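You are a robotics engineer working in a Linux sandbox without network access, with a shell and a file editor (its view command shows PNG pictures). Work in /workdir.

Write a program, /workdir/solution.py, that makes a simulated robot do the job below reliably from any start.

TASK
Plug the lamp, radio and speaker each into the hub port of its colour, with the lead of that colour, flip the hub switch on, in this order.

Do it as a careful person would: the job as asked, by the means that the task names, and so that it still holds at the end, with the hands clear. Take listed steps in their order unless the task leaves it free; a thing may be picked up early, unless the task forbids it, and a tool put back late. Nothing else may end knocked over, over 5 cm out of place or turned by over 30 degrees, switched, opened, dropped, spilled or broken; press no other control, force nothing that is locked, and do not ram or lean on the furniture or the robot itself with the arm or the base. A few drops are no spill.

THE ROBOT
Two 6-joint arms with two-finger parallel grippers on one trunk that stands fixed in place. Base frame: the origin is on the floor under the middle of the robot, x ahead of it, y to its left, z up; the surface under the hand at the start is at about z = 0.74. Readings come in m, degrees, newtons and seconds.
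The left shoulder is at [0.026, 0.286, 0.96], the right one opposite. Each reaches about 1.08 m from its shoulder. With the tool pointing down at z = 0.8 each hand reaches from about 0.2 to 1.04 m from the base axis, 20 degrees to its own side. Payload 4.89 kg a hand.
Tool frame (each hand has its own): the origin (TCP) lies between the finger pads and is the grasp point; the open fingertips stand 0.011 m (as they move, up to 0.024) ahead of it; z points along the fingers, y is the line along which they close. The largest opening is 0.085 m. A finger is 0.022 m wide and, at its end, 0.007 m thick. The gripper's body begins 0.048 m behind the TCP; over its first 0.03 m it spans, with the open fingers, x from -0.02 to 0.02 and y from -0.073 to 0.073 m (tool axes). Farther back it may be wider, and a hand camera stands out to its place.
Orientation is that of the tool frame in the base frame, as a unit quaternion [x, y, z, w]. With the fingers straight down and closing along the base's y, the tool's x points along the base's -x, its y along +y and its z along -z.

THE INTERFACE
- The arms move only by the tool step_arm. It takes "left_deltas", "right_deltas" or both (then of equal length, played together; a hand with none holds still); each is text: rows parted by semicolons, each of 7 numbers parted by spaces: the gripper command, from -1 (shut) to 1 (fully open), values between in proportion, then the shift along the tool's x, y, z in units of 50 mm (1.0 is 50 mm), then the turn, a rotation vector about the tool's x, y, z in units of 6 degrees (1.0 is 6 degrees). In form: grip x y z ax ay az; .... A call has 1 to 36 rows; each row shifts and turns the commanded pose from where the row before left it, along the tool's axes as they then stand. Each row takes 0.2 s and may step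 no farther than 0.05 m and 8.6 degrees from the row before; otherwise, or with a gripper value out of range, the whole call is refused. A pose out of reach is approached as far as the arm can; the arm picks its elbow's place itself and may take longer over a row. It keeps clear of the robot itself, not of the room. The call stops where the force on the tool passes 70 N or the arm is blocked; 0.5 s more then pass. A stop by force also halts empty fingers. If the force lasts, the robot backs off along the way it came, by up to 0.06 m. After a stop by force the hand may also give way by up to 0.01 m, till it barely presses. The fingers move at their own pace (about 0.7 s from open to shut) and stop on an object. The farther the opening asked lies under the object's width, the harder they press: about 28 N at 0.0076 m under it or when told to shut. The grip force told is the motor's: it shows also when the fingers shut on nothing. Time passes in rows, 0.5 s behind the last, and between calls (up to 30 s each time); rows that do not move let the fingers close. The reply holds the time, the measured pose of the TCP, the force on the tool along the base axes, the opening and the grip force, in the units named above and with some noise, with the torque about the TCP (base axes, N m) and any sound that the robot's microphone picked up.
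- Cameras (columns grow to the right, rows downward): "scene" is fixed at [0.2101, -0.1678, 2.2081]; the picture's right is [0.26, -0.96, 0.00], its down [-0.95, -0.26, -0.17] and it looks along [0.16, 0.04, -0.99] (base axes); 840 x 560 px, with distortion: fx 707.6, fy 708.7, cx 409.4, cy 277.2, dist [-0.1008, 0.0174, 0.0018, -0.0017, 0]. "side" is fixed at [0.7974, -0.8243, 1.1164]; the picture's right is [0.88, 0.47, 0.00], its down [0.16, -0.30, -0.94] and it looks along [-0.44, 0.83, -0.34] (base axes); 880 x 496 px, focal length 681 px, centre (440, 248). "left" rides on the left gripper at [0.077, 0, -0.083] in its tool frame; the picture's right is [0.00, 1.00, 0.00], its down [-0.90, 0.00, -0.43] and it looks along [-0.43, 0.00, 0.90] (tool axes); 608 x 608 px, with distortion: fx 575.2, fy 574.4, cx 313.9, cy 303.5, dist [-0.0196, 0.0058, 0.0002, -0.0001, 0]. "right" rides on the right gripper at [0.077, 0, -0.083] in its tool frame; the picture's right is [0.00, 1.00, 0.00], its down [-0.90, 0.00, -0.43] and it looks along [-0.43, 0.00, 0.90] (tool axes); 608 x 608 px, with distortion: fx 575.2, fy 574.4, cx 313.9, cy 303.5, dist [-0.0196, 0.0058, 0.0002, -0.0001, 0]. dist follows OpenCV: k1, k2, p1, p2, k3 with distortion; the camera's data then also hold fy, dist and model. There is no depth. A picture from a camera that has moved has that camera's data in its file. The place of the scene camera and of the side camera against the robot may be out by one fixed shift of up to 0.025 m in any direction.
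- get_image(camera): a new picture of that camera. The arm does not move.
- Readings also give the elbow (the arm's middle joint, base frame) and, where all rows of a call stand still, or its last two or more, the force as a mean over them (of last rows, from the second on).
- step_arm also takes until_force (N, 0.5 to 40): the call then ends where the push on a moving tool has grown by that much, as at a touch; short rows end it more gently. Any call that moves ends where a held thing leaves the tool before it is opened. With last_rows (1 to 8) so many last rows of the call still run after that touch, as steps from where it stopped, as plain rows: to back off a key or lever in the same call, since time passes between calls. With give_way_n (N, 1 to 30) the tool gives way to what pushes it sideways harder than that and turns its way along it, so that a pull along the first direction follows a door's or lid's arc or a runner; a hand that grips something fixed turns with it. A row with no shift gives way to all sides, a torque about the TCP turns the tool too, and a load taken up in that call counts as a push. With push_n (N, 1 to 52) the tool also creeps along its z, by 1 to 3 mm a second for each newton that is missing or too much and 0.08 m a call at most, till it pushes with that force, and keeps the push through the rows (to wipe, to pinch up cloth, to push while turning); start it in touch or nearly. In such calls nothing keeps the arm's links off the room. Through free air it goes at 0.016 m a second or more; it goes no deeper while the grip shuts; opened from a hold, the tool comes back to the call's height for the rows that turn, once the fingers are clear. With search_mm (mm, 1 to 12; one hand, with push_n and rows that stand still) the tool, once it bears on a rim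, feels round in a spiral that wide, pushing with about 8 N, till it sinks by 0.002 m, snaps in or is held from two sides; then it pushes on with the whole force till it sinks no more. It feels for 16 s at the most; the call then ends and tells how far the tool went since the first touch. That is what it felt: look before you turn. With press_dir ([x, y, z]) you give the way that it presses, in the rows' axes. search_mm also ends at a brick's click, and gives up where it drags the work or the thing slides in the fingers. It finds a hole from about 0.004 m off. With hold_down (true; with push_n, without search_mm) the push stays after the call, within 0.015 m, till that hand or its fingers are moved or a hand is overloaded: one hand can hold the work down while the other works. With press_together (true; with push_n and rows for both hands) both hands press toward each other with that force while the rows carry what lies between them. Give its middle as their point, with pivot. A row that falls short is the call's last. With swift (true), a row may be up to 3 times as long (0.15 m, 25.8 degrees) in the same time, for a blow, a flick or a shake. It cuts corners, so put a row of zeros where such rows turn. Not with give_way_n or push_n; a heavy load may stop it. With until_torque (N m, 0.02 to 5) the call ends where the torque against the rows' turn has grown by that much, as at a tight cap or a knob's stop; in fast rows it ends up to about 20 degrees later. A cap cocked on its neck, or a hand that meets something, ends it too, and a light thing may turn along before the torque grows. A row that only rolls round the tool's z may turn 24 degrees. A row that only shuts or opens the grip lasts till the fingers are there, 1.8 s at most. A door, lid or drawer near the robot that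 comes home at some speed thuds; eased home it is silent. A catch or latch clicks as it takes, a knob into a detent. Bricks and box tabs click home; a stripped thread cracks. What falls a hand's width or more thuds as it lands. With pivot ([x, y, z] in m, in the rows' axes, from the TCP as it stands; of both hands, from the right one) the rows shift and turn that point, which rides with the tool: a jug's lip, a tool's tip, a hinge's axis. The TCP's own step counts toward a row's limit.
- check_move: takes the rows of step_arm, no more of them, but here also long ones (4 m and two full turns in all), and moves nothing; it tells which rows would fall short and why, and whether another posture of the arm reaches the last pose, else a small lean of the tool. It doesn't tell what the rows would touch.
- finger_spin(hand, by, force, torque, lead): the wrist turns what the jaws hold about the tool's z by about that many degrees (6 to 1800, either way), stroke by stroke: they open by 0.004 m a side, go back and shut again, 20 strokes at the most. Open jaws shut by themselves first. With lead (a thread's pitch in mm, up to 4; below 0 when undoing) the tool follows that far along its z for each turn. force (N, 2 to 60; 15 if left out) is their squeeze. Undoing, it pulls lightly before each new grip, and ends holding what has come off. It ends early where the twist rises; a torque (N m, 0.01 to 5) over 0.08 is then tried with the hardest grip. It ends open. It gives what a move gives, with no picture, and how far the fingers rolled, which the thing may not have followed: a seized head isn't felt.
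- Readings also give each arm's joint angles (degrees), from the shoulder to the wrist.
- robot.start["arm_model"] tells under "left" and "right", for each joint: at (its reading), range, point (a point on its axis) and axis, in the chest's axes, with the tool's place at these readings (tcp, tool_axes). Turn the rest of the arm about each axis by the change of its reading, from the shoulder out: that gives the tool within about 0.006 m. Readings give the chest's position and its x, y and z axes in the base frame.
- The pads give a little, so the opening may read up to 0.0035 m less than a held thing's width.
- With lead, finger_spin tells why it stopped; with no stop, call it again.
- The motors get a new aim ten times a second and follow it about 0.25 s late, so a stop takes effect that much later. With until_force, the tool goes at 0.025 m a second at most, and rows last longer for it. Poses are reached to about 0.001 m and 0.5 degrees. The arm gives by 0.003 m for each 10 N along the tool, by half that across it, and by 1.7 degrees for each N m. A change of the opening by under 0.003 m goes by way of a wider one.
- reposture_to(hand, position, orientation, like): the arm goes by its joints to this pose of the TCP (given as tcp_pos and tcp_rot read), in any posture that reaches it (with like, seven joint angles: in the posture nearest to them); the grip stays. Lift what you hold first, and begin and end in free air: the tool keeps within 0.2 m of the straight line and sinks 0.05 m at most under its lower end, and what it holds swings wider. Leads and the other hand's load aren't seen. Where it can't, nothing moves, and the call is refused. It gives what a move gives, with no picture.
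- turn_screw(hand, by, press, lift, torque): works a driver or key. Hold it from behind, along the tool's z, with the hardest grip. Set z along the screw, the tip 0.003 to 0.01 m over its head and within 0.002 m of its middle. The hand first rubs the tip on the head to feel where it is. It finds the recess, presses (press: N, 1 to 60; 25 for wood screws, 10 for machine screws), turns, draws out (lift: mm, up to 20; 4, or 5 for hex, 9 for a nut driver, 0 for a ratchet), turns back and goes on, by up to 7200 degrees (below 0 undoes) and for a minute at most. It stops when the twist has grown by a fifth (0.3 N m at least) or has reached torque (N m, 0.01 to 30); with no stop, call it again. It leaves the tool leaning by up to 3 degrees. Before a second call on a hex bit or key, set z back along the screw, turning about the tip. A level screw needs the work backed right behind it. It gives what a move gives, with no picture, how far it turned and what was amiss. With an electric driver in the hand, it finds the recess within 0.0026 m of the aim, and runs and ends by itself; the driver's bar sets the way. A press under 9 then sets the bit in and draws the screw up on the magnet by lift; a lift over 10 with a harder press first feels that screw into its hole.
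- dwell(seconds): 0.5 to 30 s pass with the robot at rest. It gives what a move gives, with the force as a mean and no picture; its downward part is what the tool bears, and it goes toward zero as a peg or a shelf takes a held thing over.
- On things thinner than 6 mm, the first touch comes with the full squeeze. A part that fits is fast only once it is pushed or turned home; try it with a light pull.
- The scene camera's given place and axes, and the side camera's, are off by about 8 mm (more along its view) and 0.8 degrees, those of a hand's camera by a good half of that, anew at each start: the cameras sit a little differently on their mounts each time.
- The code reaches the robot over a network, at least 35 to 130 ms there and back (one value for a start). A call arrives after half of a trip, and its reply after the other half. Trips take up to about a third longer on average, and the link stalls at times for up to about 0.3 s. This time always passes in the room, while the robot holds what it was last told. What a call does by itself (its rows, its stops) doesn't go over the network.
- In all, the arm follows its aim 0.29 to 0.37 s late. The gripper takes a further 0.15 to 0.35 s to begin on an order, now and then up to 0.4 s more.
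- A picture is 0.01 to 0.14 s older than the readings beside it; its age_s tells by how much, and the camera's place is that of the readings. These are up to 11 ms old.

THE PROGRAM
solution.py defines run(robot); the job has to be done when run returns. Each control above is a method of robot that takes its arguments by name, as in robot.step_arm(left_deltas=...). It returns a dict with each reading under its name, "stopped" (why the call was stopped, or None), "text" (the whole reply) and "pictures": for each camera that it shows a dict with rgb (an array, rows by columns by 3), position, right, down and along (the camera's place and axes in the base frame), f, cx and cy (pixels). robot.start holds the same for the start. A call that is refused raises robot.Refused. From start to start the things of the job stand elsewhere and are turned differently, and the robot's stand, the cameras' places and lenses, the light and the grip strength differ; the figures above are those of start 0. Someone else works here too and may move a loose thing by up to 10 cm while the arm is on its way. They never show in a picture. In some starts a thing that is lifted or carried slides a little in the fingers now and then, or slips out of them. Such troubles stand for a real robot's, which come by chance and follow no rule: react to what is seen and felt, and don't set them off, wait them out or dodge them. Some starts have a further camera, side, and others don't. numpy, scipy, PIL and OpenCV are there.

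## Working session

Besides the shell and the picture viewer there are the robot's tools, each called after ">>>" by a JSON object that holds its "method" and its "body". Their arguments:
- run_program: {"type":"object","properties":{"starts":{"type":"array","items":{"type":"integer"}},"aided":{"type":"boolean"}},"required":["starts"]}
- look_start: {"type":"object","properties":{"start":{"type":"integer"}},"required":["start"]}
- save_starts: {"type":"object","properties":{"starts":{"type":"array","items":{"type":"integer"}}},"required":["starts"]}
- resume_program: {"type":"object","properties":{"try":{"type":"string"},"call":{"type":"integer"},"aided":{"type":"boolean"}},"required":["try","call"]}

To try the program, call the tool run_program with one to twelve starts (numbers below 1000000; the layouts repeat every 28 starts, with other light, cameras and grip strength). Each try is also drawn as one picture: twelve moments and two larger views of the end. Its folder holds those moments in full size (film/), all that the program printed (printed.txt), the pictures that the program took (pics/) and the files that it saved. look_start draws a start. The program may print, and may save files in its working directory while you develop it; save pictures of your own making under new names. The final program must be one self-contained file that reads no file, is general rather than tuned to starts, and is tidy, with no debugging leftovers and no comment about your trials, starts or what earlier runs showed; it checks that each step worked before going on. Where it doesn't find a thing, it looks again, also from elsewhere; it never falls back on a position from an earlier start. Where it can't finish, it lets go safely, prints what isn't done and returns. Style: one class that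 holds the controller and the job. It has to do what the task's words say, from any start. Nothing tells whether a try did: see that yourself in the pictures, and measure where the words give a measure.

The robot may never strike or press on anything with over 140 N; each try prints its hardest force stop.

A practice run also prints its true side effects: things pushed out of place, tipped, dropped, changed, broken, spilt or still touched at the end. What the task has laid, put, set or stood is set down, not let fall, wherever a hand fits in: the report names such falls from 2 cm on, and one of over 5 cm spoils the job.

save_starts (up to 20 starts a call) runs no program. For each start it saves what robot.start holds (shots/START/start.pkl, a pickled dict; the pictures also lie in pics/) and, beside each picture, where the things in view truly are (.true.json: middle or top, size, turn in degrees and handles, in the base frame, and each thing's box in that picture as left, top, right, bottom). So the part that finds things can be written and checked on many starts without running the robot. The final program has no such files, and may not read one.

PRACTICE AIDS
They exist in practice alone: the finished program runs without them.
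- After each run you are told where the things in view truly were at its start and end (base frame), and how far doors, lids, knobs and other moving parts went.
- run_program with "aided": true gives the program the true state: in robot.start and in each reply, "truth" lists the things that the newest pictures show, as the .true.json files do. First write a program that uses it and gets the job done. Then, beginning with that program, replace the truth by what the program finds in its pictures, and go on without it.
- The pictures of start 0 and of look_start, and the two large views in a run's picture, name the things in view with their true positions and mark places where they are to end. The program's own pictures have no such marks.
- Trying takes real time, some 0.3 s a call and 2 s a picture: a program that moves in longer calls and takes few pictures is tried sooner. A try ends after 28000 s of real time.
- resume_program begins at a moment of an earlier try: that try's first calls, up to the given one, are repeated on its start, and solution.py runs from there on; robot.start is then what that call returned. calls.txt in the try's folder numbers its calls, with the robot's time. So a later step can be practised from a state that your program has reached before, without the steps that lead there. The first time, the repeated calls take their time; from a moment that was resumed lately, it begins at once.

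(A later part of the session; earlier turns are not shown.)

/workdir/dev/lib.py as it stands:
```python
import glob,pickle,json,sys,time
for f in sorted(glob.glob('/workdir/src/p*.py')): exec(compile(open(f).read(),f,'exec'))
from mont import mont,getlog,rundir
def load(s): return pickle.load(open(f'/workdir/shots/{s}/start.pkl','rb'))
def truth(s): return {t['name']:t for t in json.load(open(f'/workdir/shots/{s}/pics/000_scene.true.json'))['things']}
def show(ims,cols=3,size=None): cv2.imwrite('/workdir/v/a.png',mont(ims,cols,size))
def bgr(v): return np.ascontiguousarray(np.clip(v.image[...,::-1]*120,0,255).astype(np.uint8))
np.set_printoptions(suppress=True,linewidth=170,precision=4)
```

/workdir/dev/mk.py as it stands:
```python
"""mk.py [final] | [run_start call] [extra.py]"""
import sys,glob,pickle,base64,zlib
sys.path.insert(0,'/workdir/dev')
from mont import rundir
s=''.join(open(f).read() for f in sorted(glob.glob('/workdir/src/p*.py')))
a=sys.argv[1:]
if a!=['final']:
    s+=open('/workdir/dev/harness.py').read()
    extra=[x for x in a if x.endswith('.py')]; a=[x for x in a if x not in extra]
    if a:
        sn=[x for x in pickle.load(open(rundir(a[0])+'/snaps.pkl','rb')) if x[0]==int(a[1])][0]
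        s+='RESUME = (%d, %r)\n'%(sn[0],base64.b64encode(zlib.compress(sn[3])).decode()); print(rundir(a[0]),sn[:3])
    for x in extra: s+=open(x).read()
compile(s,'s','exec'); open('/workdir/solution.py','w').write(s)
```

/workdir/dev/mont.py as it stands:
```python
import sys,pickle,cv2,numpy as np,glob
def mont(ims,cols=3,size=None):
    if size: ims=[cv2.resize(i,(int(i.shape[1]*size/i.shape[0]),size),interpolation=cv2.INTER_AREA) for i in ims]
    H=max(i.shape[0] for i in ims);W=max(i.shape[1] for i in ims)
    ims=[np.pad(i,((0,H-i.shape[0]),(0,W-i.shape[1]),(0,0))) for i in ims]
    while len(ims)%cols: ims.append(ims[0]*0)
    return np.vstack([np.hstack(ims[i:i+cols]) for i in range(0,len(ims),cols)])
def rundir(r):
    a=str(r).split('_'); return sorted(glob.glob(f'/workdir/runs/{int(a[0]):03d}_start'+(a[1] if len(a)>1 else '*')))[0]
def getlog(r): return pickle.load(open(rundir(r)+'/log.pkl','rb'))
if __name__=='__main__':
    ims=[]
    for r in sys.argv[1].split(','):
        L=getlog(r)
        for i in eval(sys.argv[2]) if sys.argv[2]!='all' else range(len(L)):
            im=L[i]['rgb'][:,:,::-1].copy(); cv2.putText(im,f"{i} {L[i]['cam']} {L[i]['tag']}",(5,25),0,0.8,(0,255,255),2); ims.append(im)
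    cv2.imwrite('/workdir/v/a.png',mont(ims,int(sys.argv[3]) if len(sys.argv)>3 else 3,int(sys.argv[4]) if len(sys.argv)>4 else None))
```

```bash
cd /workdir && python3 dev/mk.py && cat dev/harness.py 2>/dev/null | head -150; ls dev; cat dev/tr.sh
```

```text
# ================================================================ development harness
import pickle, time, base64, traceback, zlib
RESUME = None
STOP_AFTER = None
LOG, LINES, SNAPS, STACK, FITS = [], [], [], [], []
STATE = ('mounts', 'opening', 'table', 'hub', 'devices', 'seated', 'held', 'overturned', 'arms', 'strayed')
T0 = time.time()
class Wrap:
    def __init__(s, r): s.r = r; s.start = r.start; s.n = 0; s.Refused = r.Refused; s.t = 0; s.truth = {}; s.last = r.start
    def __getattr__(s, name):
        def f(**k):
            s.n += 1
            o = getattr(s.r, name)(**k)
            s.t = o.get('time', s.t)
            if name == 'get_image':
                p = dict(o['pictures'][k['camera']]); p['cam'] = k['camera']; p['tag'] = STACK[-1] if STACK else ''
                p['read'] = {a: b for a, b in s.last.items() if a not in ('pictures', 'text')}; p['fits'] = []; p['call'] = s.n
                p['rgb'] = cv2.imencode('.png', p['rgb'])[1]
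                p['truth'] = {t['name']: t for t in o.get('truth', [])}
                LOG.append(p)
                if len(LOG) % 8 == 0: pickle.dump(LOG, open('log.pkl', 'wb'))
            else:
                s.last = o
                extra = [l for l in o['text'].splitlines() if 'heard' in l]
                opts = {a: b for a, b in k.items() if 'deltas' not in a and a != 'press_dir'}
                if o.get('stopped') or extra or 'push_n' in opts:
                    say('!', *opts.values(), (o.get('stopped') or '').replace('stopped in row', '').replace('; the commanded pose is now the measured one', '').replace('it sank and bears again, or is held from two sides', 'sank'), *extra, *[np.round(o[h + '_contact_force']).tolist() for h in HANDS if h + '_deltas' in k])
            return o
        return f
def say(*a):
    LINES.append('%3d %5.1f p%-2d ' % (W.n, W.t, len(LOG)) + ' ' * len(STACK) + ' '.join(str(x) for x in a))
    with open('trace.txt', 'a') as f: f.write(LINES[-1] + '\n')
    if W.t > LIMIT[0]: LIMIT[0] = 1e9; raise KeyboardInterrupt
LIMIT = [900]
def short(x):
    if isinstance(x, np.ndarray) and x.shape == (4, 4):
        return '<%.1f %.1f %.1f z%.0f/%.1f x%.0f>' % (*x[:3, 3] * 1e3, bearing(x[:3, 2]), np.degrees(np.arcsin(np.clip(x[2, 2], -1, 1))), bearing(x[:3, 0]))
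    if isinstance(x, np.ndarray): return str(np.round(x, 3).tolist()) if x.size < 7 else 'arr'
    if isinstance(x, (list, tuple)): return '[' + ' '.join(short(i) for i in x[:4]) + ']'
    if isinstance(x, SimpleNamespace): return 'view' if hasattr(x, 'image') else short(list(vars(x).values()))
    if isinstance(x, float): return '%.4f' % x
    return str(x)
def traced(name, fn):
    def f(self, *a, **k):
        if name in SNAP_AT:
            SNAPS.append((W.n, name, short(a), pickle.dumps({s: getattr(self, s) for s in STATE if hasattr(self, s)})))
            pickle.dump(SNAPS, open('snaps.pkl', 'wb'))
        if name not in QUIET: say(name, *[short(x) for x in a])
        STACK.append(name)
        try: o = fn(self, *a, **k)
        except RuntimeError as e:
            STACK.pop()
            if not getattr(e, 'said', 0): say('X', name, e); e.said = 1
            raise
        STACK.pop()
        if name in QUIET or o is not None: say('=', name, short(o), *([short(h.pose) for h in self.held.values()] if name == 'measure_held' else []))
        if STOP_AFTER and STOP_AFTER(name, a): raise KeyboardInterrupt
        return o
    return f
SNAP_AT = ('switch_on', 'attempt', 'check_plugs', 'sort_leads', 'relay')
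QUIET = ('is_covered', 'lies_free', 'lies_back', 'centred', 'cable_across', 'is_home', 'sees_socket', 'find_plug', 'plug_in_view', 'clear_grip', 'held_pixel', 'measure_held')
SKIP = ('tool joints width reaches socket solids lift_needed bulk play way move follow travel settle feel grip parked bring look viewpoint '
        'holding false_alarm look_down search course loose_ends laying_pose is_handy ways_to_spots ways_along_lanes holds stretched relay_plans covered_length try_to lead_pixels push look_at overviews overview note_devices front_grip body_grip look_at_held over_socket run __init__ meeting_pose surface port_mask fixed_colour hub_mask cable_in_view other_end undone on_ground clutter own_pixels room_round laying_way lead_grips hands_for facings pickers connect let_go inspect pinch find_hub').split()
for _n, _f in list(vars(Job).items()):
    if callable(_f) and _n not in SKIP and not _n.startswith('_'): setattr(Job, _n, traced(_n, _f))
_look = Job.look
def _look2(self, *a, **k):
    v = _look(self, *a, **k); v.log = LOG[-1]; v.log['pose'] = v.pose; v.log['blind'] = np.packbits(v.blind); return v
Job.look = _look2
_match = plug_match
def plug_match(view, colour, kind, pose):
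    m = _match(view, colour, kind, pose)
    if hasattr(view, 'log'): view.log['fits'].append((colour, kind, pose, m))
    return m
_fc = fit_cameras
def fit_cameras(*a):
    o = _fc(*a); say('calib', short(o[0]), '%.2f' % o[2], len(a[0])); return o
_grip = Job.grip
def _grip2(self, hand, opening):
    _grip(self, hand, opening)
    if opening == 0: say('shut', hand, '%.1f' % (self.width(hand) * 1e3), self.now[hand + '_finger_force'], short(self.tool(hand)))
Job.grip = _grip2
def run(robot):
    global W
    W = Wrap(robot)
    try:
        if RESUME:
            job = Job.__new__(Job); job.robot = W; job.scenes = {}; job.current = set(); job.strayed = set(); job.switched = False; W.n = RESUME[0]; job.now = robot.start if 'left_tcp_pos' in robot.start else W.dwell(seconds=0.5)
            vars(job).update(pickle.loads(zlib.decompress(base64.b64decode(RESUME[1]))))
            DEV(job)
        else:
            DEV(Job(W))
    except KeyboardInterrupt: pass
    except Exception as e:
        LINES.append('' if isinstance(e, RuntimeError) else traceback.format_exc(limit=-3)); print('ended by', repr(e))
    finally:
        say('real %.0f s' % (time.time() - T0))
        open('trace.txt', 'w').write('\n'.join(LINES) + '\n')
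        pickle.dump(LOG, open('log.pkl', 'wb')); pickle.dump(SNAPS, open('snaps.pkl', 'wb'))
_lah = Job.look_at_held
def _lah2(self, hand, hands):
    views = _lah(self, hand, hands); h = self.held[hand]; pose = self.tool(hand) @ h.pose
    for v in views: v.log['prior'] = (h.colour, h.kind, pose, hand)
    t = views[-1].log['truth'].get(f'{h.colour} lead usb-{h.kind.lower()} plug')
    if t:
        c = place(pose, (0, 0, PLUGS[h.kind].shell[2] - t['size'][2] / 2))
        say('truth', np.round(pose[:3, :3].T @ (t['centre'] - c) * 1e3, 1), 'tilt %.0f' % (t['tilt'] - 90 - np.degrees(np.arcsin(pose[2, 2]))))
    return views
Job.look_at_held = _lah2
def DEV(job):
    if job.hub is not None: job.calibrate = lambda: None
    job.run()
_slot = slot_colour
def slot_colour(*a):
    o = _slot(*a)
    if o == o: say('slot %.2f' % o)
    return o
_settle = Job.settle
def _settle2(self, hand, goal, within=0.0005):
    _settle(self, hand, goal, within); d, t = apart(self.tool(hand), goal)
    if d > within or t > 0.6: say('unsettled', hand, np.round(place(inverse(goal), self.tool(hand)[:3, 3]) * 1e3, 1), '%.1f' % t, np.round(self.now[hand + '_contact_force']))
Job.settle = _settle2
_sd = Job.set_down
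def _sd2(self, hand):
    h = self.held[hand]; w = self.laying_way(hand, h, self.tool(hand))[1]
    if w: say('lay', h.kind, '%.3f' % h.trail, '%.3f' % getattr(h, 'cost', 0), np.round(place(inverse(self.hub), w[-1][:3, 3])[:2], 3))
    _sd(self, hand)
Job.set_down = _sd2
base.py
cal.py
collect.py
e1.py
e2.py
e3.py
e4.py
ed.py
harness.py
kin.py
lay.py
lib.py
lint.py
mk.py
mk.sh
mont.py
off.py
see.py
sheet.py
sheet2.py
src_v1
t1.py
t10.py
t11.py
t12.py
t13.py
t14.py
t15.py
t16.py
t17.py
t18.py
t2.py
t3.py
t4.py
t5.py
t6.py
t7.py
t8.py
t9.py
tr.sh
util.py
x1.py
x_hook.py
x_lift.py
x_radio.py
x_sort.py
x_stop.py
#!/bin/bash
# tr.sh run_start [from to]  (lines whose call number lies between from and to)
d=$(ls -d /workdir/runs/$(printf %03d ${1%_*})_start${1#*_})
awk -v a=${2:-0} -v b=${3:-9999} '($1+0>=a && $1+0<=b) || $1+0==0' $d/trace.txt | grep -v -E "held_pixel|= find_plug|= centred|= lies_free True|= lies_back True|= is_covered False| set_down |find_device|cable_across None|= sees_socket True|= aim |= is_home True| withdraw |= clear_grip \[| insert | hand_over |measure_held|calibrate|^  File|^    [a-z~]|^ +[~^]+$|${X:-zzz}" | sed -e 's/the force on the tool changed by as much as was asked.*got/touch/; s/ 0\.7[0-9]*\]/]/; s/ view//; s/  */ /g; s/= plug_in_view/piv/; s/\(pick [a-z]*\).*/\1/; s/\(shut [a-z]* [0-9.]*\) .*/\1/; s/ [0-9] ([a-z]* hand)://' | cut -c1-130
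```

>>> {"method": "run_program", "body": {"starts": [4,19,3,13], "aided": true}}

```text
start 4: the program ran to its end; ended at 671 s after 355 calls; force stops 0; side effects: none; picture: runs/022_start4/film.png
truly, at the start (base frame, m): short red lead middle [0.673, 0.044, 0.743]; red lead usb-a plug middle [0.724, 0.232, 0.744], turned 165.0 degrees; red lead usb-c plug middle [0.623, -0.141, 0.743], turned -12.0 degrees; short yellow lead middle [0.664, 0.026, 0.744]; yellow lead usb-a plug middle [0.653, 0.22, 0.744], turned -175.0 degrees; yellow lead usb-c plug middle [0.698, -0.162, 0.743], turned 11.0 degrees; short blue lead middle [0.666, -0.033, 0.742]; blue lead usb-a plug middle [0.702, 0.152, 0.747], turned -175.0 degrees; blue lead usb-c plug middle [0.619, -0.217, 0.743], turned -12.0 degrees; hub switch middle [0.745, -0.01, 0.772], turned to -12.0 degrees (shut -12.0, open 12.0); green cell middle [0.613, -0.36, 0.761], turned -90.0 degrees; green cell middle [0.658, -0.36, 0.761], turned 90.0 degrees; red lamp middle [0.831, 0.113, 0.77], turned -97.0 degrees; green cell middle [0.703, -0.36, 0.761], turned 90.0 degrees; cell rest middle [0.68, -0.36, 0.75], turned -90.0 degrees; green cell middle [0.748, -0.36, 0.761], turned -90.0 degrees
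truly, at the end (base frame, m): short red lead middle [0.776, 0.104, 0.797]; red lead usb-a plug middle [0.745, 0.11, 0.777], turned -91.0 degrees; red lead usb-c plug middle [0.834, 0.113, 0.807], turned -97.0 degrees; short yellow lead middle [0.764, -0.028, 0.789]; yellow lead usb-a plug middle [0.745, 0.07, 0.777], turned -90.0 degrees; yellow lead usb-c plug middle [0.837, -0.064, 0.8], turned 85.0 degrees; short blue lead middle [0.789, -0.085, 0.79]; blue lead usb-a plug middle [0.745, 0.03, 0.777], turned -90.0 degrees; blue lead usb-c plug middle [0.839, -0.178, 0.806], turned 87.0 degrees; hub switch middle [0.745, -0.01, 0.772], turned to 12.0 degrees (shut -12.0, open 12.0); green cell middle [0.613, -0.36, 0.761], turned -90.0 degrees; green cell middle [0.658, -0.36, 0.761], turned 90.0 degrees; battery case middle [0.645, -0.57, 0.751], turned -90.0 degrees; cell rest middle [0.68, -0.36, 0.75], turned -90.0 degrees; green cell middle [0.703, -0.36, 0.761], turned 90.0 degrees; green cell middle [0.748, -0.36, 0.761], turned -90.0 degrees
truly, parts that move: hub switch turns from -12 (shut) to 12 (open) degrees: -12 at the start, -12 to 12 on the way, 12 at the end
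blue lead: a move was stopped: stopped in row 9 (left hand): the held thing left the tool; the commanded pose is now the measured one
blue USB-A plug: a move was stopped: stopped in row 1 (left hand): the held thing left the tool; the commanded pose is now the measured one

start 19: the program ran to its end; ended at 641 s after 359 calls; force stops 0; side effects: none; picture: runs/022_start19/film.png
truly, at the start (base frame, m): short red lead middle [0.697, 0.152, 0.742]; red lead usb-a plug middle [0.722, 0.344, 0.744], turned 173.0 degrees; red lead usb-c plug middle [0.627, -0.015, 0.743], turned -47.0 degrees; short yellow lead middle [0.702, 0.053, 0.742]; yellow lead usb-a plug middle [0.718, 0.248, 0.744], turned 175.0 degrees; yellow lead usb-c plug middle [0.685, -0.138, 0.743], turned -5.0 degrees; short blue lead middle [0.545, 0.098, 0.742]; blue lead usb-a plug middle [0.484, 0.284, 0.744], turned -162.0 degrees; blue lead usb-c plug middle [0.604, -0.085, 0.743], turned 18.0 degrees; hub switch middle [0.745, 0.09, 0.772], turned to -12.0 degrees (shut -12.0, open 12.0); green cell middle [0.613, -0.26, 0.761], turned -90.0 degrees; green cell middle [0.658, -0.26, 0.761], turned 90.0 degrees; green cell middle [0.703, -0.26, 0.761], turned 90.0 degrees; cell rest middle [0.68, -0.26, 0.75], turned -90.0 degrees; red lamp middle [0.825, 0.297, 0.77], turned -94.0 degrees; green cell middle [0.748, -0.26, 0.761], turned -90.0 degrees
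truly, at the end (base frame, m): short red lead middle [0.765, 0.261, 0.791]; red lead usb-a plug middle [0.745, 0.21, 0.777], turned -90.0 degrees; red lead usb-c plug middle [0.827, 0.296, 0.808], turned -94.0 degrees; short yellow lead middle [0.735, 0.057, 0.792]; yellow lead usb-a plug middle [0.745, 0.17, 0.777], turned -91.0 degrees; yellow lead usb-c plug middle [0.745, -0.017, 0.8], turned -89.0 degrees; short blue lead middle [0.775, 0.038, 0.788]; blue lead usb-a plug middle [0.745, 0.13, 0.777], turned -91.0 degrees; blue lead usb-c plug middle [0.824, -0.014, 0.805], turned -70.0 degrees; hub switch middle [0.745, 0.09, 0.772], turned to 12.0 degrees (shut -12.0, open 12.0); battery case middle [0.645, -0.47, 0.751], turned -90.0 degrees; green cell middle [0.613, -0.26, 0.761], turned -90.0 degrees; green cell middle [0.658, -0.26, 0.761], turned 90.0 degrees; cell rest middle [0.68, -0.26, 0.75], turned -90.0 degrees
truly, parts that move: hub switch turns from -12 (shut) to 12 (open) degrees: -12 at the start, -12 to 12 on the way, 12 at the end
yellow lead: a move was stopped: stopped in row 9 (left hand): the held thing left the tool; the commanded pose is now the measured one
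blue USB-A plug: a move was stopped: stopped in row 3 (left hand): the held thing left the tool; the commanded pose is now the measured one

start 3: the program ran to its end; ended at 652 s after 324 calls; force stops 0; side effects: none; picture: runs/022_start3/film.png
truly, at the start (base frame, m): short red lead middle [0.559, -0.135, 0.742]; red lead usb-a plug middle [0.596, 0.057, 0.744], turned 171.0 degrees; red lead usb-c plug middle [0.525, -0.324, 0.743], turned -10.0 degrees; short yellow lead middle [0.582, -0.029, 0.742]; yellow lead usb-a plug middle [0.573, 0.167, 0.744], turned -177.0 degrees; yellow lead usb-c plug middle [0.59, -0.22, 0.743], turned 3.0 degrees; short blue lead middle [0.496, 0.002, 0.742]; blue lead usb-a plug middle [0.532, 0.194, 0.744], turned 169.0 degrees; blue lead usb-c plug middle [0.461, -0.187, 0.743], turned -11.0 degrees; hub switch middle [0.645, -0.06, 0.772], turned to -12.0 degrees (shut -12.0, open 12.0); red lamp middle [0.708, 0.133, 0.77], turned -96.0 degrees; green cell middle [0.558, -0.41, 0.761], turned 90.0 degrees; green cell middle [0.603, -0.41, 0.761], turned 90.0 degrees; green cell middle [0.513, -0.41, 0.761], turned -90.0 degrees; green cell middle [0.648, -0.41, 0.761], turned -90.0 degrees; cell rest middle [0.58, -0.41, 0.75], turned -90.0 degrees
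truly, at the end (base frame, m): short red lead middle [0.657, 0.103, 0.789]; red lead usb-a plug middle [0.645, 0.06, 0.777], turned -91.0 degrees; red lead usb-c plug middle [0.711, 0.133, 0.808], turned -96.0 degrees; short yellow lead middle [0.626, -0.079, 0.792]; yellow lead usb-a plug middle [0.645, 0.021, 0.777], turned -90.0 degrees; yellow lead usb-c plug middle [0.617, -0.154, 0.8], turned -97.0 degrees; short blue lead middle [0.676, -0.094, 0.784]; blue lead usb-a plug middle [0.645, -0.02, 0.777], turned -91.0 degrees; blue lead usb-c plug middle [0.729, -0.13, 0.806], turned 101.0 degrees; hub switch middle [0.645, -0.06, 0.772], turned to 12.0 degrees (shut -12.0, open 12.0); green cell middle [0.513, -0.41, 0.761], turned -90.0 degrees; green cell middle [0.558, -0.41, 0.761], turned 90.0 degrees; green cell middle [0.603, -0.41, 0.761], turned 90.0 degrees; cell rest middle [0.58, -0.41, 0.75], turned -90.0 degrees; battery case middle [0.545, -0.62, 0.751], turned -90.0 degrees; green cell middle [0.648, -0.41, 0.761], turned -90.0 degrees
truly, parts that move: hub switch turns from -12 (shut) to 12 (open) degrees: -12 at the start, -12 to 12 on the way, 12 at the end
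blue USB-A plug: the fingers did not shut on it

start 13: the program ran to its end; ended at 917 s after 395 calls; force stops 0; side effects: none; picture: runs/022_start13/film.png
truly, at the start (base frame, m): short red lead middle [0.628, -0.037, 0.743]; red lead usb-a plug middle [0.59, 0.151, 0.744], turned -168.0 degrees; red lead usb-c plug middle [0.705, -0.209, 0.743], turned 28.0 degrees; short yellow lead middle [0.686, -0.003, 0.742]; yellow lead usb-a plug middle [0.741, 0.184, 0.744], turned 163.0 degrees; yellow lead usb-c plug middle [0.625, -0.186, 0.743], turned -19.0 degrees; short blue lead middle [0.481, -0.021, 0.742]; blue lead usb-a plug middle [0.434, 0.169, 0.744], turned -166.0 degrees; blue lead usb-c plug middle [0.526, -0.207, 0.743], turned 14.0 degrees; hub switch middle [0.645, 0.04, 0.772], turned to -12.0 degrees (shut -12.0, open 12.0); red lamp middle [0.634, 0.269, 0.77], turned -98.0 degrees; green cell middle [0.513, -0.31, 0.761], turned -90.0 degrees; green cell middle [0.558, -0.31, 0.761], turned 90.0 degrees; green cell middle [0.603, -0.31, 0.761], turned 90.0 degrees; cell rest middle [0.58, -0.31, 0.75], turned -90.0 degrees; green cell middle [0.648, -0.31, 0.761], turned -90.0 degrees
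truly, at the end (base frame, m): short red lead middle [0.627, 0.204, 0.785]; red lead usb-a plug middle [0.645, 0.16, 0.777], turned -90.0 degrees; red lead usb-c plug middle [0.637, 0.269, 0.808], turned -97.0 degrees; short yellow lead middle [0.45, 0.041, 0.746]; yellow lead usb-a plug middle [0.451, 0.177, 0.746], turned 70.0 degrees; yellow lead usb-c plug middle [0.448, -0.142, 0.747], turned -90.0 degrees; short blue lead middle [0.373, 0.04, 0.742]; blue lead usb-a plug middle [0.369, 0.235, 0.745], turned -180.0 degrees; blue lead usb-c plug middle [0.38, -0.152, 0.743], turned 3.0 degrees; hub switch middle [0.645, 0.04, 0.772], turned to -12.0 degrees (shut -12.0, open 12.0); green cell middle [0.513, -0.31, 0.761], turned -90.0 degrees; green cell middle [0.558, -0.31, 0.761], turned 90.0 degrees; cell rest middle [0.58, -0.31, 0.75], turned -90.0 degrees; green cell middle [0.603, -0.31, 0.761], turned 90.0 degrees; green cell middle [0.648, -0.31, 0.761], turned -90.0 degrees; blue speaker middle [0.724, -0.098, 0.769], turned -97.0 degrees
truly, parts that move: hub switch turns from -12 (shut) to 12 (open) degrees: -12 at the start, -12 to -12 on the way, -12 at the end
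yellow USB-A plug: the plug did not go in
yellow USB-A plug: the plug did not go in
yellow USB-A plug: the plug has moved
yellow USB-A plug: the plug has moved
yellow USB-A plug: the plug did not go in
```

```bash
cd /workdir; X='truth|piv|plug_in_view|lies_free' dev/tr.sh 22_13 | sed -n 1,200p
```

```text
 17 30.6 p8 calib <645.0 119.9 770.2 z0/90.0 x0> 0.38 8
 17 30.6 p8 sort_leads
 23 44.4 p10 = lies_back False
 23 44.4 p10 relay blue
 31 69.1 p11 shut left 15.7
 31 69.1 p11 lay A 0.000 0.000 [-0.275 0.114]
 42 98.1 p13 relay yellow
 51 118.8 p14 shut left 15.4
 51 118.8 p14 lay A 0.000 0.000 [-0.2 0.114]
 62 148.2 p16 attempt red A
 65 156.4 p17 pick left
 74 168.4 p18 shut left 12.2
 85 186.0 p20 shut right 15.6
 90 193.1 p22 aim right -1
 97 205.3 p23 ! 20 3 sank heard: snap [0.0, 0.0, 1.0]
100 210.4 p23 attempt red C
104 217.7 p25 pick right
112 229.4 p26 shut right 6.1
121 244.5 p28 shut left 5.8
126 253.3 p30 aim left 1
139 294.0 p34 ! 20 3 sank heard: snap [-1.0, 1.0, 2.0]
143 299.3 p35 sort_leads
148 308.5 p37 attempt yellow A
150 314.2 p38 pick left
157 324.6 p39 shut left 12.1
166 340.5 p41 shut right 15.6
171 348.0 p43 aim right -1
178 374.3 p44 ! 20 3 [-11.0, 5.0, 7.0]
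179 375.9 p44 aim right 1
185 402.9 p45 ! 20 3 [3.0, -12.0, 9.0]
186 404.3 p45 recover
186 404.3 p45 lay A 0.000 0.000 [-0.2 0.096]
195 435.6 p45 attempt yellow A
199 442.7 p47 pick left
208 454.9 p48 shut left 12.0
216 473.1 p50 shut right 15.2
221 482.4 p52 aim right -1
229 503.1 p55 ! 11 (right hand): the held thing left the tool [0.0, 2.0, -1.0]
235 508.6 p56 unsettled right [ 27.5 2.8 -14.6] 6.6 [-1. 1. -1.]
236 528.4 p56 ! 20 3 [2.0, -2.0, 8.0]
237 529.9 p56 aim right 1
249 573.7 p60 ! 20 3 [0.0, 2.0, 6.0]
250 575.1 p60 recover
250 575.1 p60 lay A 0.000 0.000 [-0.2 0.099]
254 596.7 p60 ! 3 touch [0.0, 0.0, 2.0]
259 607.1 p60 relay yellow
271 627.8 p63 unsettled left [-1. 0.5 0.3] 0.1 [ 0. 0. -0.]
272 629.2 p63 ! 4 touch [0.0, 0.0, 2.0]
273 630.8 p63 shut left 16.2
273 630.8 p63 lay A 0.000 0.000 [-0.2 0.114]
277 647.9 p63 ! 3 touch [-1.0, -0.0, 0.0]
279 651.0 p63 attempt yellow A
283 658.3 p65 pick left
285 660.8 p66 X pick the
285 660.8 p66 recover
286 664.5 p66 attempt yellow A
290 669.9 p68 pick left
292 672.6 p69 X pick the
292 672.6 p69 recover
293 676.4 p69 relay yellow
307 699.2 p72 shut left 7.6
307 699.2 p72 lay A 0.000 0.000 [-0.2 0.114]
313 719.4 p72 attempt yellow A
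317 727.3 p74 pick left
324 736.4 p75 unsettled left [-0.7 -0.5 -0.2] 0.2 [-0. -0. -1.]
326 739.5 p75 shut left 7.6
335 756.6 p77 shut right 7.6
340 765.3 p79 aim right -1
342 768.2 p80 = cable_across [0.48, 0.877, -0.0]
342 768.2 p80 sweep right -1 [0.48, 0.877, -0.0]
345 773.4 p81 = cable_across [0.567, 0.824, -0.0]
345 773.4 p81 sweep right -1 [0.567, 0.824, -0.0]
348 778.6 p82 = cable_across [0.571, 0.821, -0.0]
352 783.3 p82 unsettled right [-0.2 -0.9 0.4] 0.3 [-0. 0. 0.]
353 801.0 p82 ! 20 3 [4.0, -2.0, 10.0]
354 802.4 p82 aim right 1
360 813.0 p83 unsettled right [ 0.4 -0.6 -0.5] 0.1 [-1. 0. -0.]
361 830.9 p83 ! 20 3 [-3.0, -0.0, 6.0]
362 832.3 p83 recover
363 833.5 p83 lay A 0.000 0.000 [-0.2 0.095]
372 862.5 p83 attempt yellow A
379 875.4 p86 relay yellow
389 897.8 p88 shut left 5.9
389 897.8 p88 lay C 0.000 0.020 [-0.2 -0.259]
395 917.1 p88 attempt yellow A
395 917.1 p88 real 2588 s
```

View /workdir/runs/022_start13/film.png

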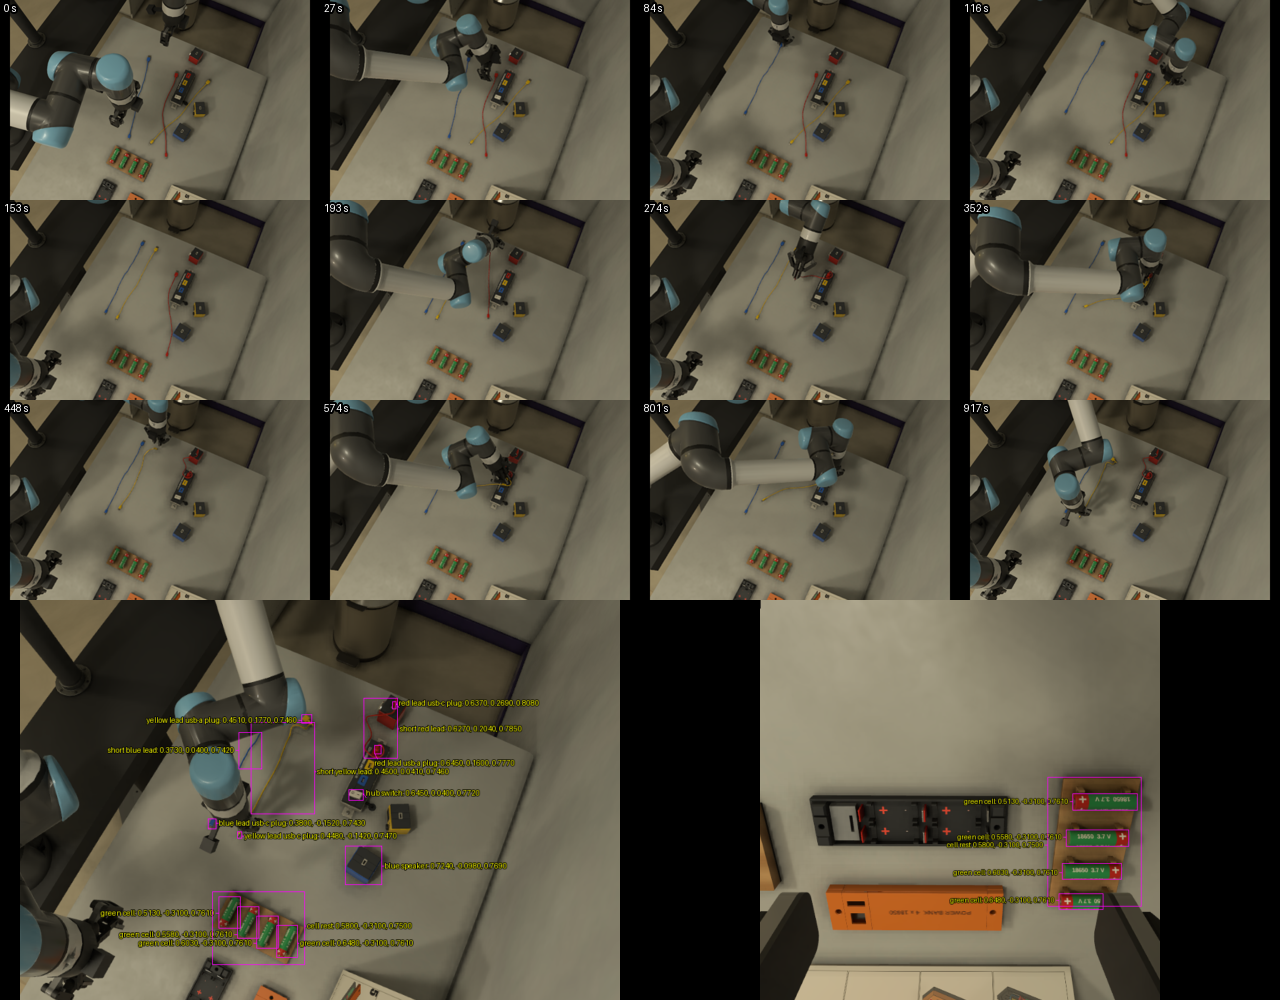

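```bash
cd /workdir && cat dev/see.py; grep -n -E "truth|sweep|cable_across" runs/022_start13/trace.txt | cut -c1-110 | sed -n 14,60p; python3 dev/see.py 22_13:41,42,43,44,54,55,59,79,82 3 500
```

```text
"""see.py run_start [idx expr] [cols] [size] [z] : logged pictures with fits; z = zoom on the last fit"""
from lib import *
def getL(r):
    L=getlog(r)
    for p in L:
        if p['rgb'].ndim<3: p['rgb']=cv2.imdecode(p['rgb'],1)
    return L
def view_of(p):
    v=make_view(p,p.get('pose'))
    if 'blind' in p: v.blind=np.unpackbits(p['blind'])[:v.value.size].reshape(v.value.shape)>0
    return v
def zoom(v,kind,pose,half=0.03,n=400):
    sc=pixels_per_metre(v,pose[:3,3]); c=project(v,place(pose,(0,0,-0.005)))
    g=np.stack(np.meshgrid(np.linspace(-half,half,n),np.linspace(-half,half,n)),-1)*sc+c
    im=np.ascontiguousarray(np.clip(cv2.remap(v.image,g.astype(np.float32),None,cv2.INTER_CUBIC)[...,::-1]*150,0,255).astype(np.uint8))
    d=colour_distance(v,kind,pose,g.reshape(-1,2)).reshape(n,n); sh=part_distances(v,kind,pose,g.reshape(-1,2))[2].reshape(n,n)
    px=2*half*sc/n
    im[np.abs(sh)<0.5*px]=(255,255,0); im[np.abs(d)<0.5*px]=(0,255,0)
    bl=sample(v.blind,g)>0.5; im[bl^grown(bl,1)]=(255,0,255)
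    return im
if __name__=='__main__':
    a=sys.argv[1:]; z='z' in a; a=[x for x in a if x!='z']; ims=[]
    for spec in a[0].split('+'):
      r,idx=(spec.split(':',1)+['all'])[:2]
      L=getL(r)
      for i in (range(len(L)) if idx=='all' else eval('np.r_[%s]'%idx)):
        p=L[i]; v=view_of(p); t=f"{r} {i%len(L)} {p['cam'][0]} {p['tag']}"
        if z and p['fits']:
            c,k,pose,m=p['fits'][-1]; im=zoom(v,k,pose); t+=' %.2f'%m
        else:
            im=np.clip(v.image[...,::-1]*140,0,255).astype(np.uint8).copy(); im[v.blind^grown(v.blind,1)]=(255,0,255)
            if z: im=cv2.resize(im,(400,400),interpolation=cv2.INTER_AREA)
        cv2.putText(im,t,(3,20),0,0.5 if z else 0.75,(255,255,255),1 if z else 2); ims.append(im)
    show(ims,int(a[1]) if len(a)>1 else 4,int(a[2]) if len(a)>2 else 400)
129:173 351.7 p44    truth [-0.6 -0.1  1.1] tilt 1
130:173 351.7 p44    = cable_across None
135:181 381.7 p45    truth [ 0.9 -0.3 -0.1] tilt 8
136:181 381.7 p45    = cable_across None
152:213 462.6 p50    truth [ 4.8  0.5 -0.3] tilt -28
156:220 475.9 p52    truth [-0.  -0.1 -1.1] tilt -15
161:223 486.1 p53    truth [ 0.4  0.4 -0.1] tilt 13
162:223 486.1 p53    = cable_across None
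164:227 493.9 p55     truth [0.6 0.1 0.3] tilt 1
168:231 504.3 p56    truth [-0.2  0.4 -0.1] tilt 3
169:231 504.3 p56    = cable_across None
175:239 531.1 p57    truth [0.6 0.2 5. ] tilt 9
176:239 531.1 p57    = cable_across None
178:243 538.9 p59     truth [0.7 0.2 4.6] tilt 10
181:247 554.5 p60    truth [-1.1 -0.7 -0. ] tilt 19
182:247 554.5 p60    = cable_across None
237:331 747.2 p77    truth [ 0.   0.8 -0.1] tilt -10
241:339 759.3 p79    truth [-0.3 -0.6  0.6] tilt -8
246:342 768.2 p80    truth [ 0.2  3.5 -2.6] tilt 22
247:342 768.2 p80    = cable_across [0.48, 0.877, -0.0]
249:342 768.2 p80    sweep right -1 [0.48, 0.877, -0.0]
250:345 773.4 p81    truth [-0.1  3.1 -2.7] tilt 22
251:345 773.4 p81    = cable_across [0.567, 0.824, -0.0]
253:345 773.4 p81    sweep right -1 [0.567, 0.824, -0.0]
254:348 778.6 p82    truth [ 0.3  2.9 -2.7] tilt 23
255:348 778.6 p82    = cable_across [0.571, 0.821, -0.0]
261:356 808.3 p83    truth [-0.   3.2 -3.6] tilt 26
262:356 808.3 p83    = cable_across None
```

View /workdir/v/a.png

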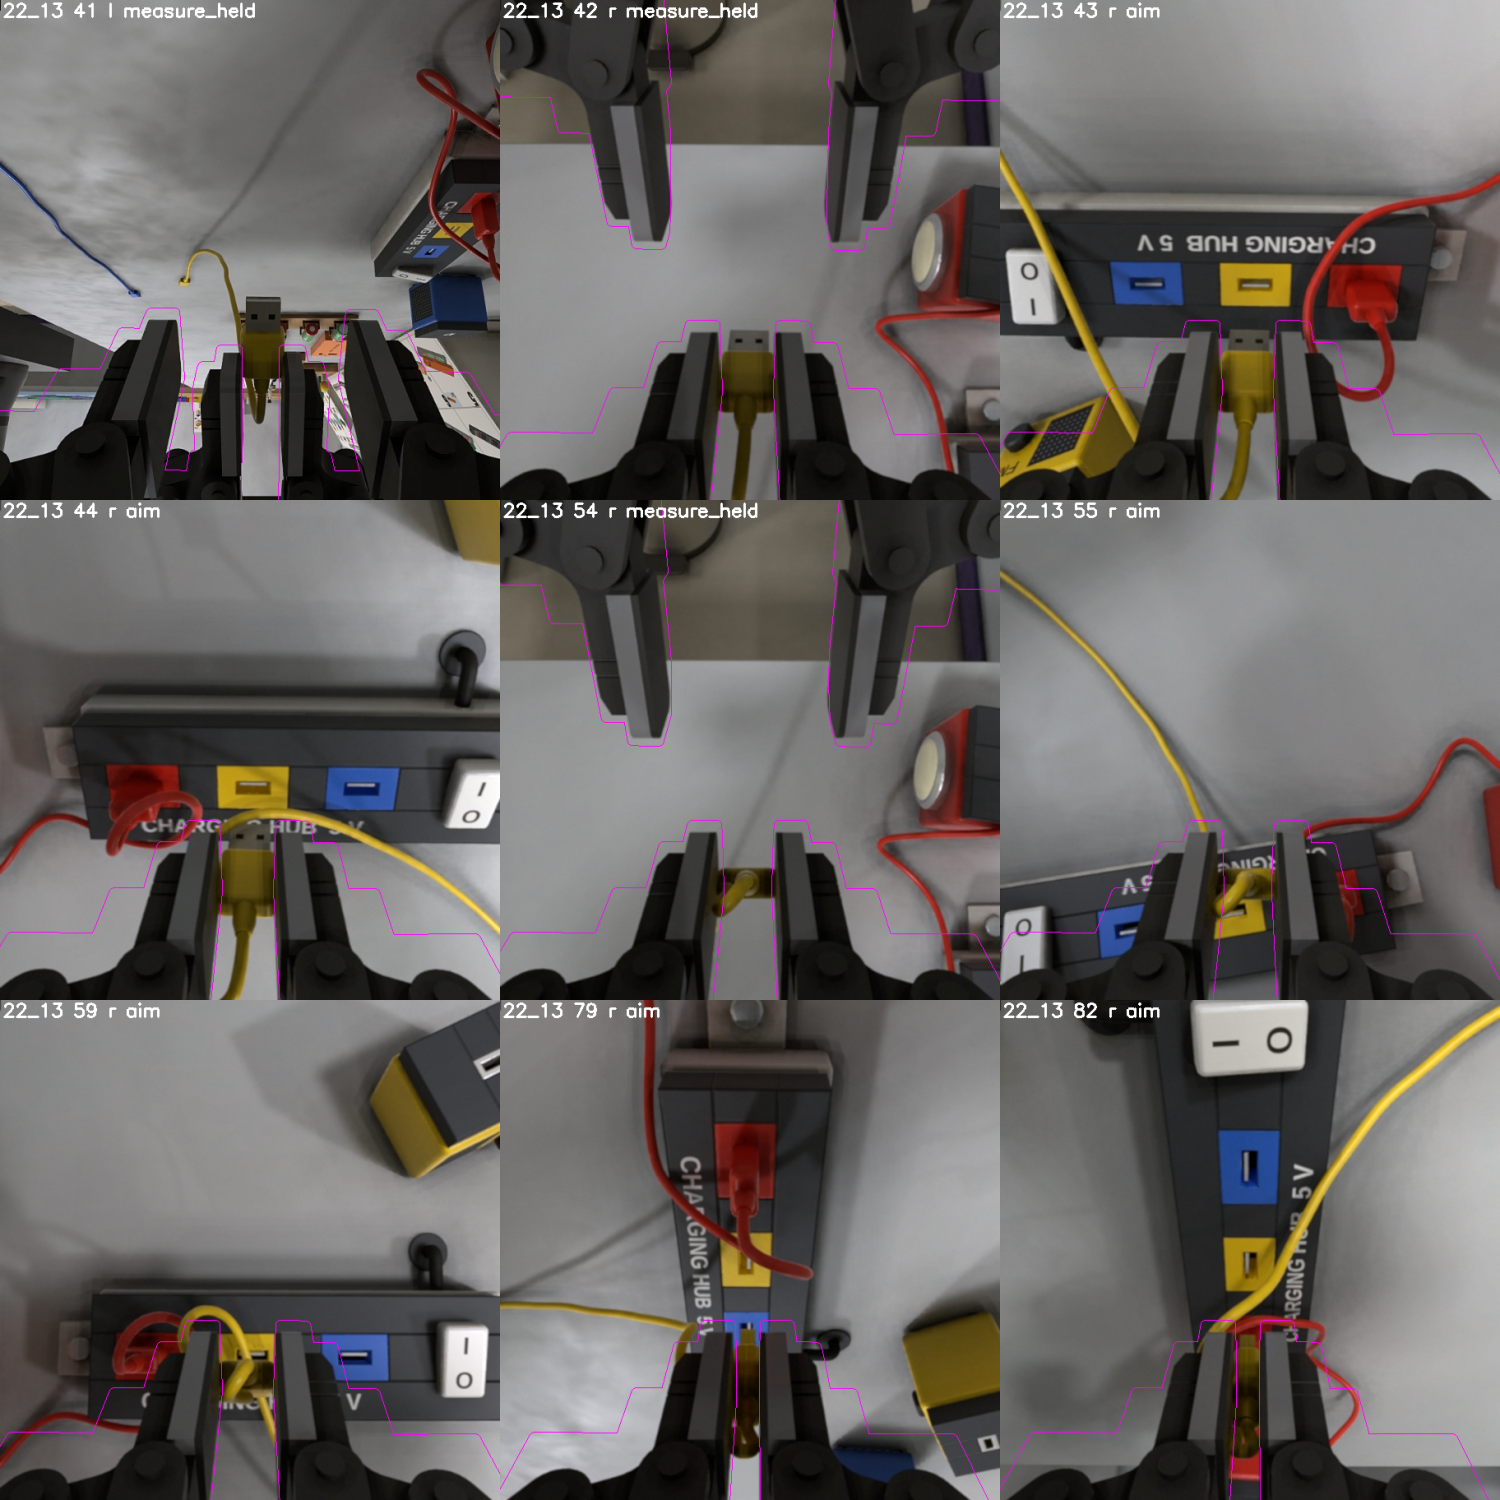

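```bash
cd /workdir && for s in 4 19 3 13; do echo "== $s"; grep -E "truth|attempt|snap|left the|! 20" runs/022_start$s/trace.txt | grep -v "= att" | sed -e 's/^ *[0-9]* *[0-9.]* p\([0-9]*\) */\1 /; s/truth //; s/tilt /t/; s/  */ /g; s/20 3 sank heard: snap.*/SNAP/; s/(.* hand): the held thing left the tool.*/LEFT/' | tr '\n' '|' | sed 's/| *[0-9]* attempt/\n/g'; echo; done
```

```text
== 4
14 ! 9 LEFT|14 X set_down a move was stopped: stopped in row 9 LEFT
 red A|26 [ 1.4 -0.2 -0.4] t-7|28 [0.3 0.1 0.2] t0|29 [-0.1 0.2 0.5] t1|29 ! 20 3 3 (right hand): sank heard: snap [0.0, 0.0, 1.0]
 red C|34 [0.4 0.4 0.9] t0|36 [0.6 0.3 1.2] t0|37 [ 0.3 -0.4 0.7] t-0|37 ! 20 3 3 (left hand): sank heard: snap [0.0, 0.0, 1.0]
 yellow A|44 [-0.3 0. -0.4] t-1|46 [0.7 0.4 0.5] t-1|47 [ 0.5 -0.1 -0.4] t1|47 ! 20 3 3 (right hand): sank heard: snap [0.0, 0.0, 1.0]
 yellow C|52 [ 1.1 -0.4 0.6] t-2|54 [ 1.2 -0.3 0.5] t-2|55 [0.7 0.3 0.6] t2|55 ! 20 3 3 (right hand): sank heard: snap [0.0, 0.0, 1.0]
 blue A|60 ! 1 LEFT|60 X hand_over a move was stopped: stopped in row 1 LEFT
 blue A|65 [-1. -0.5 -0.8] t0|67 [-0.6 -0.5 -0.6] t0|68 [ 0.8 -0.3 0.3] t1|68 ! 20 3 3 (right hand): sank heard: snap [-0.0, -0.0, 1.0]
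 blue C|73 [0.6 0.1 0.6] t-5|75 [1.3 0.4 0.5] t-5|76 [ 1.2 -0.3 0.1] t4|76 ! 20 3 3 (right hand): sank heard: snap [0.0, -0.0, 1.0]|
== 19
14 ! 9 LEFT|14 X set_down a move was stopped: stopped in row 9 LEFT
 red A|26 [-0.1 0.3 0.1] t-3|28 [0.5 0.4 0.4] t-3|29 [ 0.6 -0.5 0.1] t3|29 ! 20 3 3 (left hand): sank heard: snap [1.0, -1.0, 2.0]
 red C|34 [-0.6 0.6 0.7] t2|36 [-0.5 -0. 0.9] t2|37 [-0.9 0.1 1. ] t2|37 ! 20 3 3 (left hand): sank heard: snap [0.0, 1.0, 3.0]
 yellow A|44 [ 0.4 -0.3 0.1] t-2|46 [0.5 0. 0.2] t-2|47 [ 0.1 -0.2 -0. ] t2|47 ! 20 3 3 (right hand): sank heard: snap [1.0, 0.0, 2.0]
 yellow C|52 [1.3 0. 0.9] t0|54 [ 2.3 -0. 1.7] t0|55 [-0.4 0.2 -0. ] t2|55 ! 20 3 3 (left hand): sank heard: snap [-0.0, 0.0, 1.0]
 blue A|60 ! 3 LEFT|60 X hand_over a move was stopped: stopped in row 3 LEFT
 blue A|65 [ 0.5 0.2 -0. ] t-8|67 [-0.7 0.2 0.7] t-1|68 [-0.2 -0.4 0.3] t1|68 ! 20 3 3 (right hand): sank heard: snap [0.0, -0.0, 2.0]
 blue C|73 [-0.3 0.1 -0.4] t-0|75 [0.5 0.3 0.4] t-0|76 [-0.1 0. 0.5] t-0|76 ! 20 3 3 (left hand): sank heard: snap [-1.0, 0.0, 3.0]|
== 3
19 attempt red A|23 [-0.2 -0.2 -0.4] t-0|25 [ 0.1 -0.4 -0.3] t-0|26 [ 0.8 -0.2 1.6] t3|28 [ 0.5 -0.1 1.6] t3|29 [ 0.1 -0.3 0.3] t1|29 ! 20 3 3 (right hand): sank heard: snap [1.0, 0.0, 1.0]
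 red C|34 [-0.4 -0.3 0.1] t-3|36 [0.6 0.5 0.6] t-3|37 [-0.2 0.4 0. ] t2|37 ! 20 3 3 (left hand): sank heard: snap [-0.0, 0.0, 2.0]
 yellow A|44 [ 1.4 -0.4 -0.1] t-6|46 [ 1.2 0.4 -0.4] t-6|47 [ 0.6 -0. -0.4] t6|47 ! 20 3 3 (right hand): sank heard: snap [0.0, 1.0, 2.0]
 yellow C|52 [ 0.5 -0.1 -0.2] t0|54 [ 0.5 0. -0. ] t0|55 [ 0.6 -0.1 0.5] t1|55 ! 20 3 3 (left hand): sank heard: snap [0.0, -1.0, 1.0]
 blue A
 blue A|65 [-0.4 -0.5 -0.5] t-1|67 [-0.4 0.1 -0.6] t-1|68 [-0.6 0.3 1.3] t2|68 ! 20 3 3 (right hand): sank heard: snap [-0.0, -0.0, 1.0]
 blue C|73 [-0.1 -0.4 1.1] t4|75 [-0.6 0. 0.6] t4|76 [1. 0.1 1.2] t5|78 [0.9 0. 1.8] t4|79 [0.3 0.4 1.7] t4|79 ! 20 3 3 (left hand): sank heard: snap [-0.0, -0.0, 1.0]|
== 13
16 attempt red A|20 [-2.8 0.1 -0.4] t-2|22 [-0.5 -0.5 1.6] t-2|23 [ 0.2 -0.4 1.2] t1|23 ! 20 3 3 (right hand): sank heard: snap [0.0, 0.0, 1.0]
 red C|28 [-0.2 3. 0.4] t2|30 [ 0.3 -0.7 1.5] t-1|31 [ 0.3 0.5 -0.3] t0|33 [-0.4 0.3 -0.2] t1|34 [-0.4 -0.3 0.3] t1|34 ! 20 3 3 (left hand): sank heard: snap [-1.0, 1.0, 2.0]
 yellow A|41 [-2. 0.5 0.4] t11|43 [-0.6 -0.3 1.8] t1|44 [-0.6 -0.1 1.1] t1|44 ! 20 3 [-11.0, 5.0, 7.0]|45 [ 0.9 -0.3 -0.1] t8|45 ! 20 3 [3.0, -12.0, 9.0]
 yellow A|50 [ 4.8 0.5 -0.3] t-28|52 [-0. -0.1 -1.1] t-15|53 [ 0.4 0.4 -0.1] t13|55 [0.6 0.1 0.3] t1|55 ! 11 LEFT|56 [-0.2 0.4 -0.1] t3|56 ! 20 3 [2.0, -2.0, 8.0]|57 [0.6 0.2 5. ] t9|59 [0.7 0.2 4.6] t10|60 [-1.1 -0.7 -0. ] t19|60 ! 20 3 [0.0, 2.0, 6.0]
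 yellow A
 yellow A
 yellow A|77 [ 0. 0.8 -0.1] t-10|79 [-0.3 -0.6 0.6] t-8|80 [ 0.2 3.5 -2.6] t22|81 [-0.1 3.1 -2.7] t22|82 [ 0.3 2.9 -2.7] t23|82 ! 20 3 [4.0, -2.0, 10.0]|83 [-0. 3.2 -3.6] t26|83 ! 20 3 [-3.0, -0.0, 6.0]
 yellow A
 yellow A|
```

```bash
cd /workdir && grep -B4 -A6 "left the" runs/022_start4/trace.txt | cut -c1-150; echo; grep -B4 -A6 "left the" runs/022_start19/trace.txt | cut -c1-150
```

```text
 45 111.0 p14   = centred <703.6 146.4 766.1 z0/-90.0 x95>
 51 118.4 p14   shut left 16.6 25.5 <703.2 145.5 767.1 z-159/-89.7 x95>
 51 118.4 p14   lay A 0.000 0.033 [-0.275  0.114]
 51 118.4 p14   set_down left
 52 121.0 p14    !  9 (left hand): the held thing left the tool [1.0, 0.0, -0.0]
 52 121.0 p14   X set_down a move was stopped: stopped in row 9 (left hand): the held thing left the tool; the commanded pose is now the measured one
 52 121.0 p14  recover
 60 136.2 p16  = lies_free False
 60 136.2 p16  = lies_free True
 60 136.2 p16  = lies_free False
 60 136.2 p16   = plug_in_view [A <700.0 174.8 743.7 z81/-0.2 x167> 0.9970 0.7398]
 60 136.2 p16  = find_plug [[0.699, 0.166, 0.744] [A <700.0 174.8 743.7 z81/-0.2 x167> 0.9970 0.7398] view]
--
251 498.0 p59  pick left blue A [A <471.3 196.8 743.6 z90/-0.7 x32> 0.9810 0.7398] view
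258 506.9 p60   unsettled left [ 0.9  0.5 -0.9] 0.3 [0. 0. 1.]
260 509.6 p60   shut left 11.9 25.7 <472.3 208.1 765.1 z153/-89.6 x90>
260 509.6 p60  hand_over left
262 511.8 p60   !  1 (left hand): the held thing left the tool [-0.0, 1.0, 0.0]
262 511.8 p60  X hand_over a move was stopped: stopped in row 1 (left hand): the held thing left the tool; the commanded pose is now the measured one
262 511.8 p60 recover
265 518.1 p60 attempt blue A
267 521.0 p61   = plug_in_view [A <475.1 197.3 743.6 z83/-1.0 x6> 0.9827 0.7398]
267 521.0 p61  = find_plug [[0.474, 0.188, 0.744] [A <475.1 197.3 743.6 z83/-1.0 x6> 0.9827 0.7398] view]
269 525.1 p62  = plug_in_view [A <475.1 200.6 743.3 z84/-1.8 x94> 0.9947 0.7398]
269 525.1 p62  = clear_grip [<476.4 212.5 764.7 z0/-90.0 x84> 0.0120]

 43 110.3 p14   = centred <684.5 -140.0 765.0 z0/-90.0 x-95>
 50 118.6 p14   shut left 10.7 40.3 <684.2 -139.5 764.8 z-119/-89.6 x-94>
 50 118.6 p14   lay C 0.000 0.020 [-0.2   -0.259]
 50 118.6 p14   set_down left
 51 121.2 p14    !  9 (left hand): the held thing left the tool heard: thud [-1.0, 0.0, 0.0]
 51 121.2 p14   X set_down a move was stopped: stopped in row 9 (left hand): the held thing left the tool; the commanded pose is now the measured one
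 51 121.2 p14  recover
 58 132.6 p16  = lies_free True
 58 132.6 p16  = lies_free False
 58 132.6 p16  = lies_free False
 58 132.6 p16   = plug_in_view [A <717.6 324.1 744.1 z82/-0.2 x80> 0.9761 0.7401]
 58 132.6 p16  = find_plug [[0.716, 0.315, 0.744] [A <717.6 324.1 744.1 z82/-0.2 x80> 0.9761 0.7401] view]
--
251 468.0 p59  = clear_grip [<470.0 307.2 765.0 z0/-90.0 x91> 0.0120]
251 468.0 p59  pick left blue A [A <470.1 295.2 744.1 z91/-0.3 x8> 0.9788 0.7401] view
259 478.2 p60   shut left 12.1 41.1 <470.9 306.6 764.7 z-45/-90.0 x91>
259 478.2 p60  hand_over left
261 480.5 p60   !  3 (left hand): the held thing left the tool [-1.0, -1.0, 0.0]
261 480.5 p60  X hand_over a move was stopped: stopped in row 3 (left hand): the held thing left the tool; the commanded pose is now the measured one
261 480.5 p60 recover
264 486.7 p60 attempt blue A
266 489.0 p61   = plug_in_view [A <471.7 301.6 743.9 z90/-0.9 x12> 0.9831 0.7401]
266 489.0 p61  = find_plug [[0.472, 0.293, 0.744] [A <471.7 301.6 743.9 z90/-0.9 x12> 0.9831 0.7401] view]
268 492.9 p62  = plug_in_view [A <470.8 303.2 744.0 z92/-0.0 x180> 0.9743 0.7401]
268 492.9 p62  = clear_grip [<470.4 315.2 765.0 z0/-90.0 x92> 0.0120]
```

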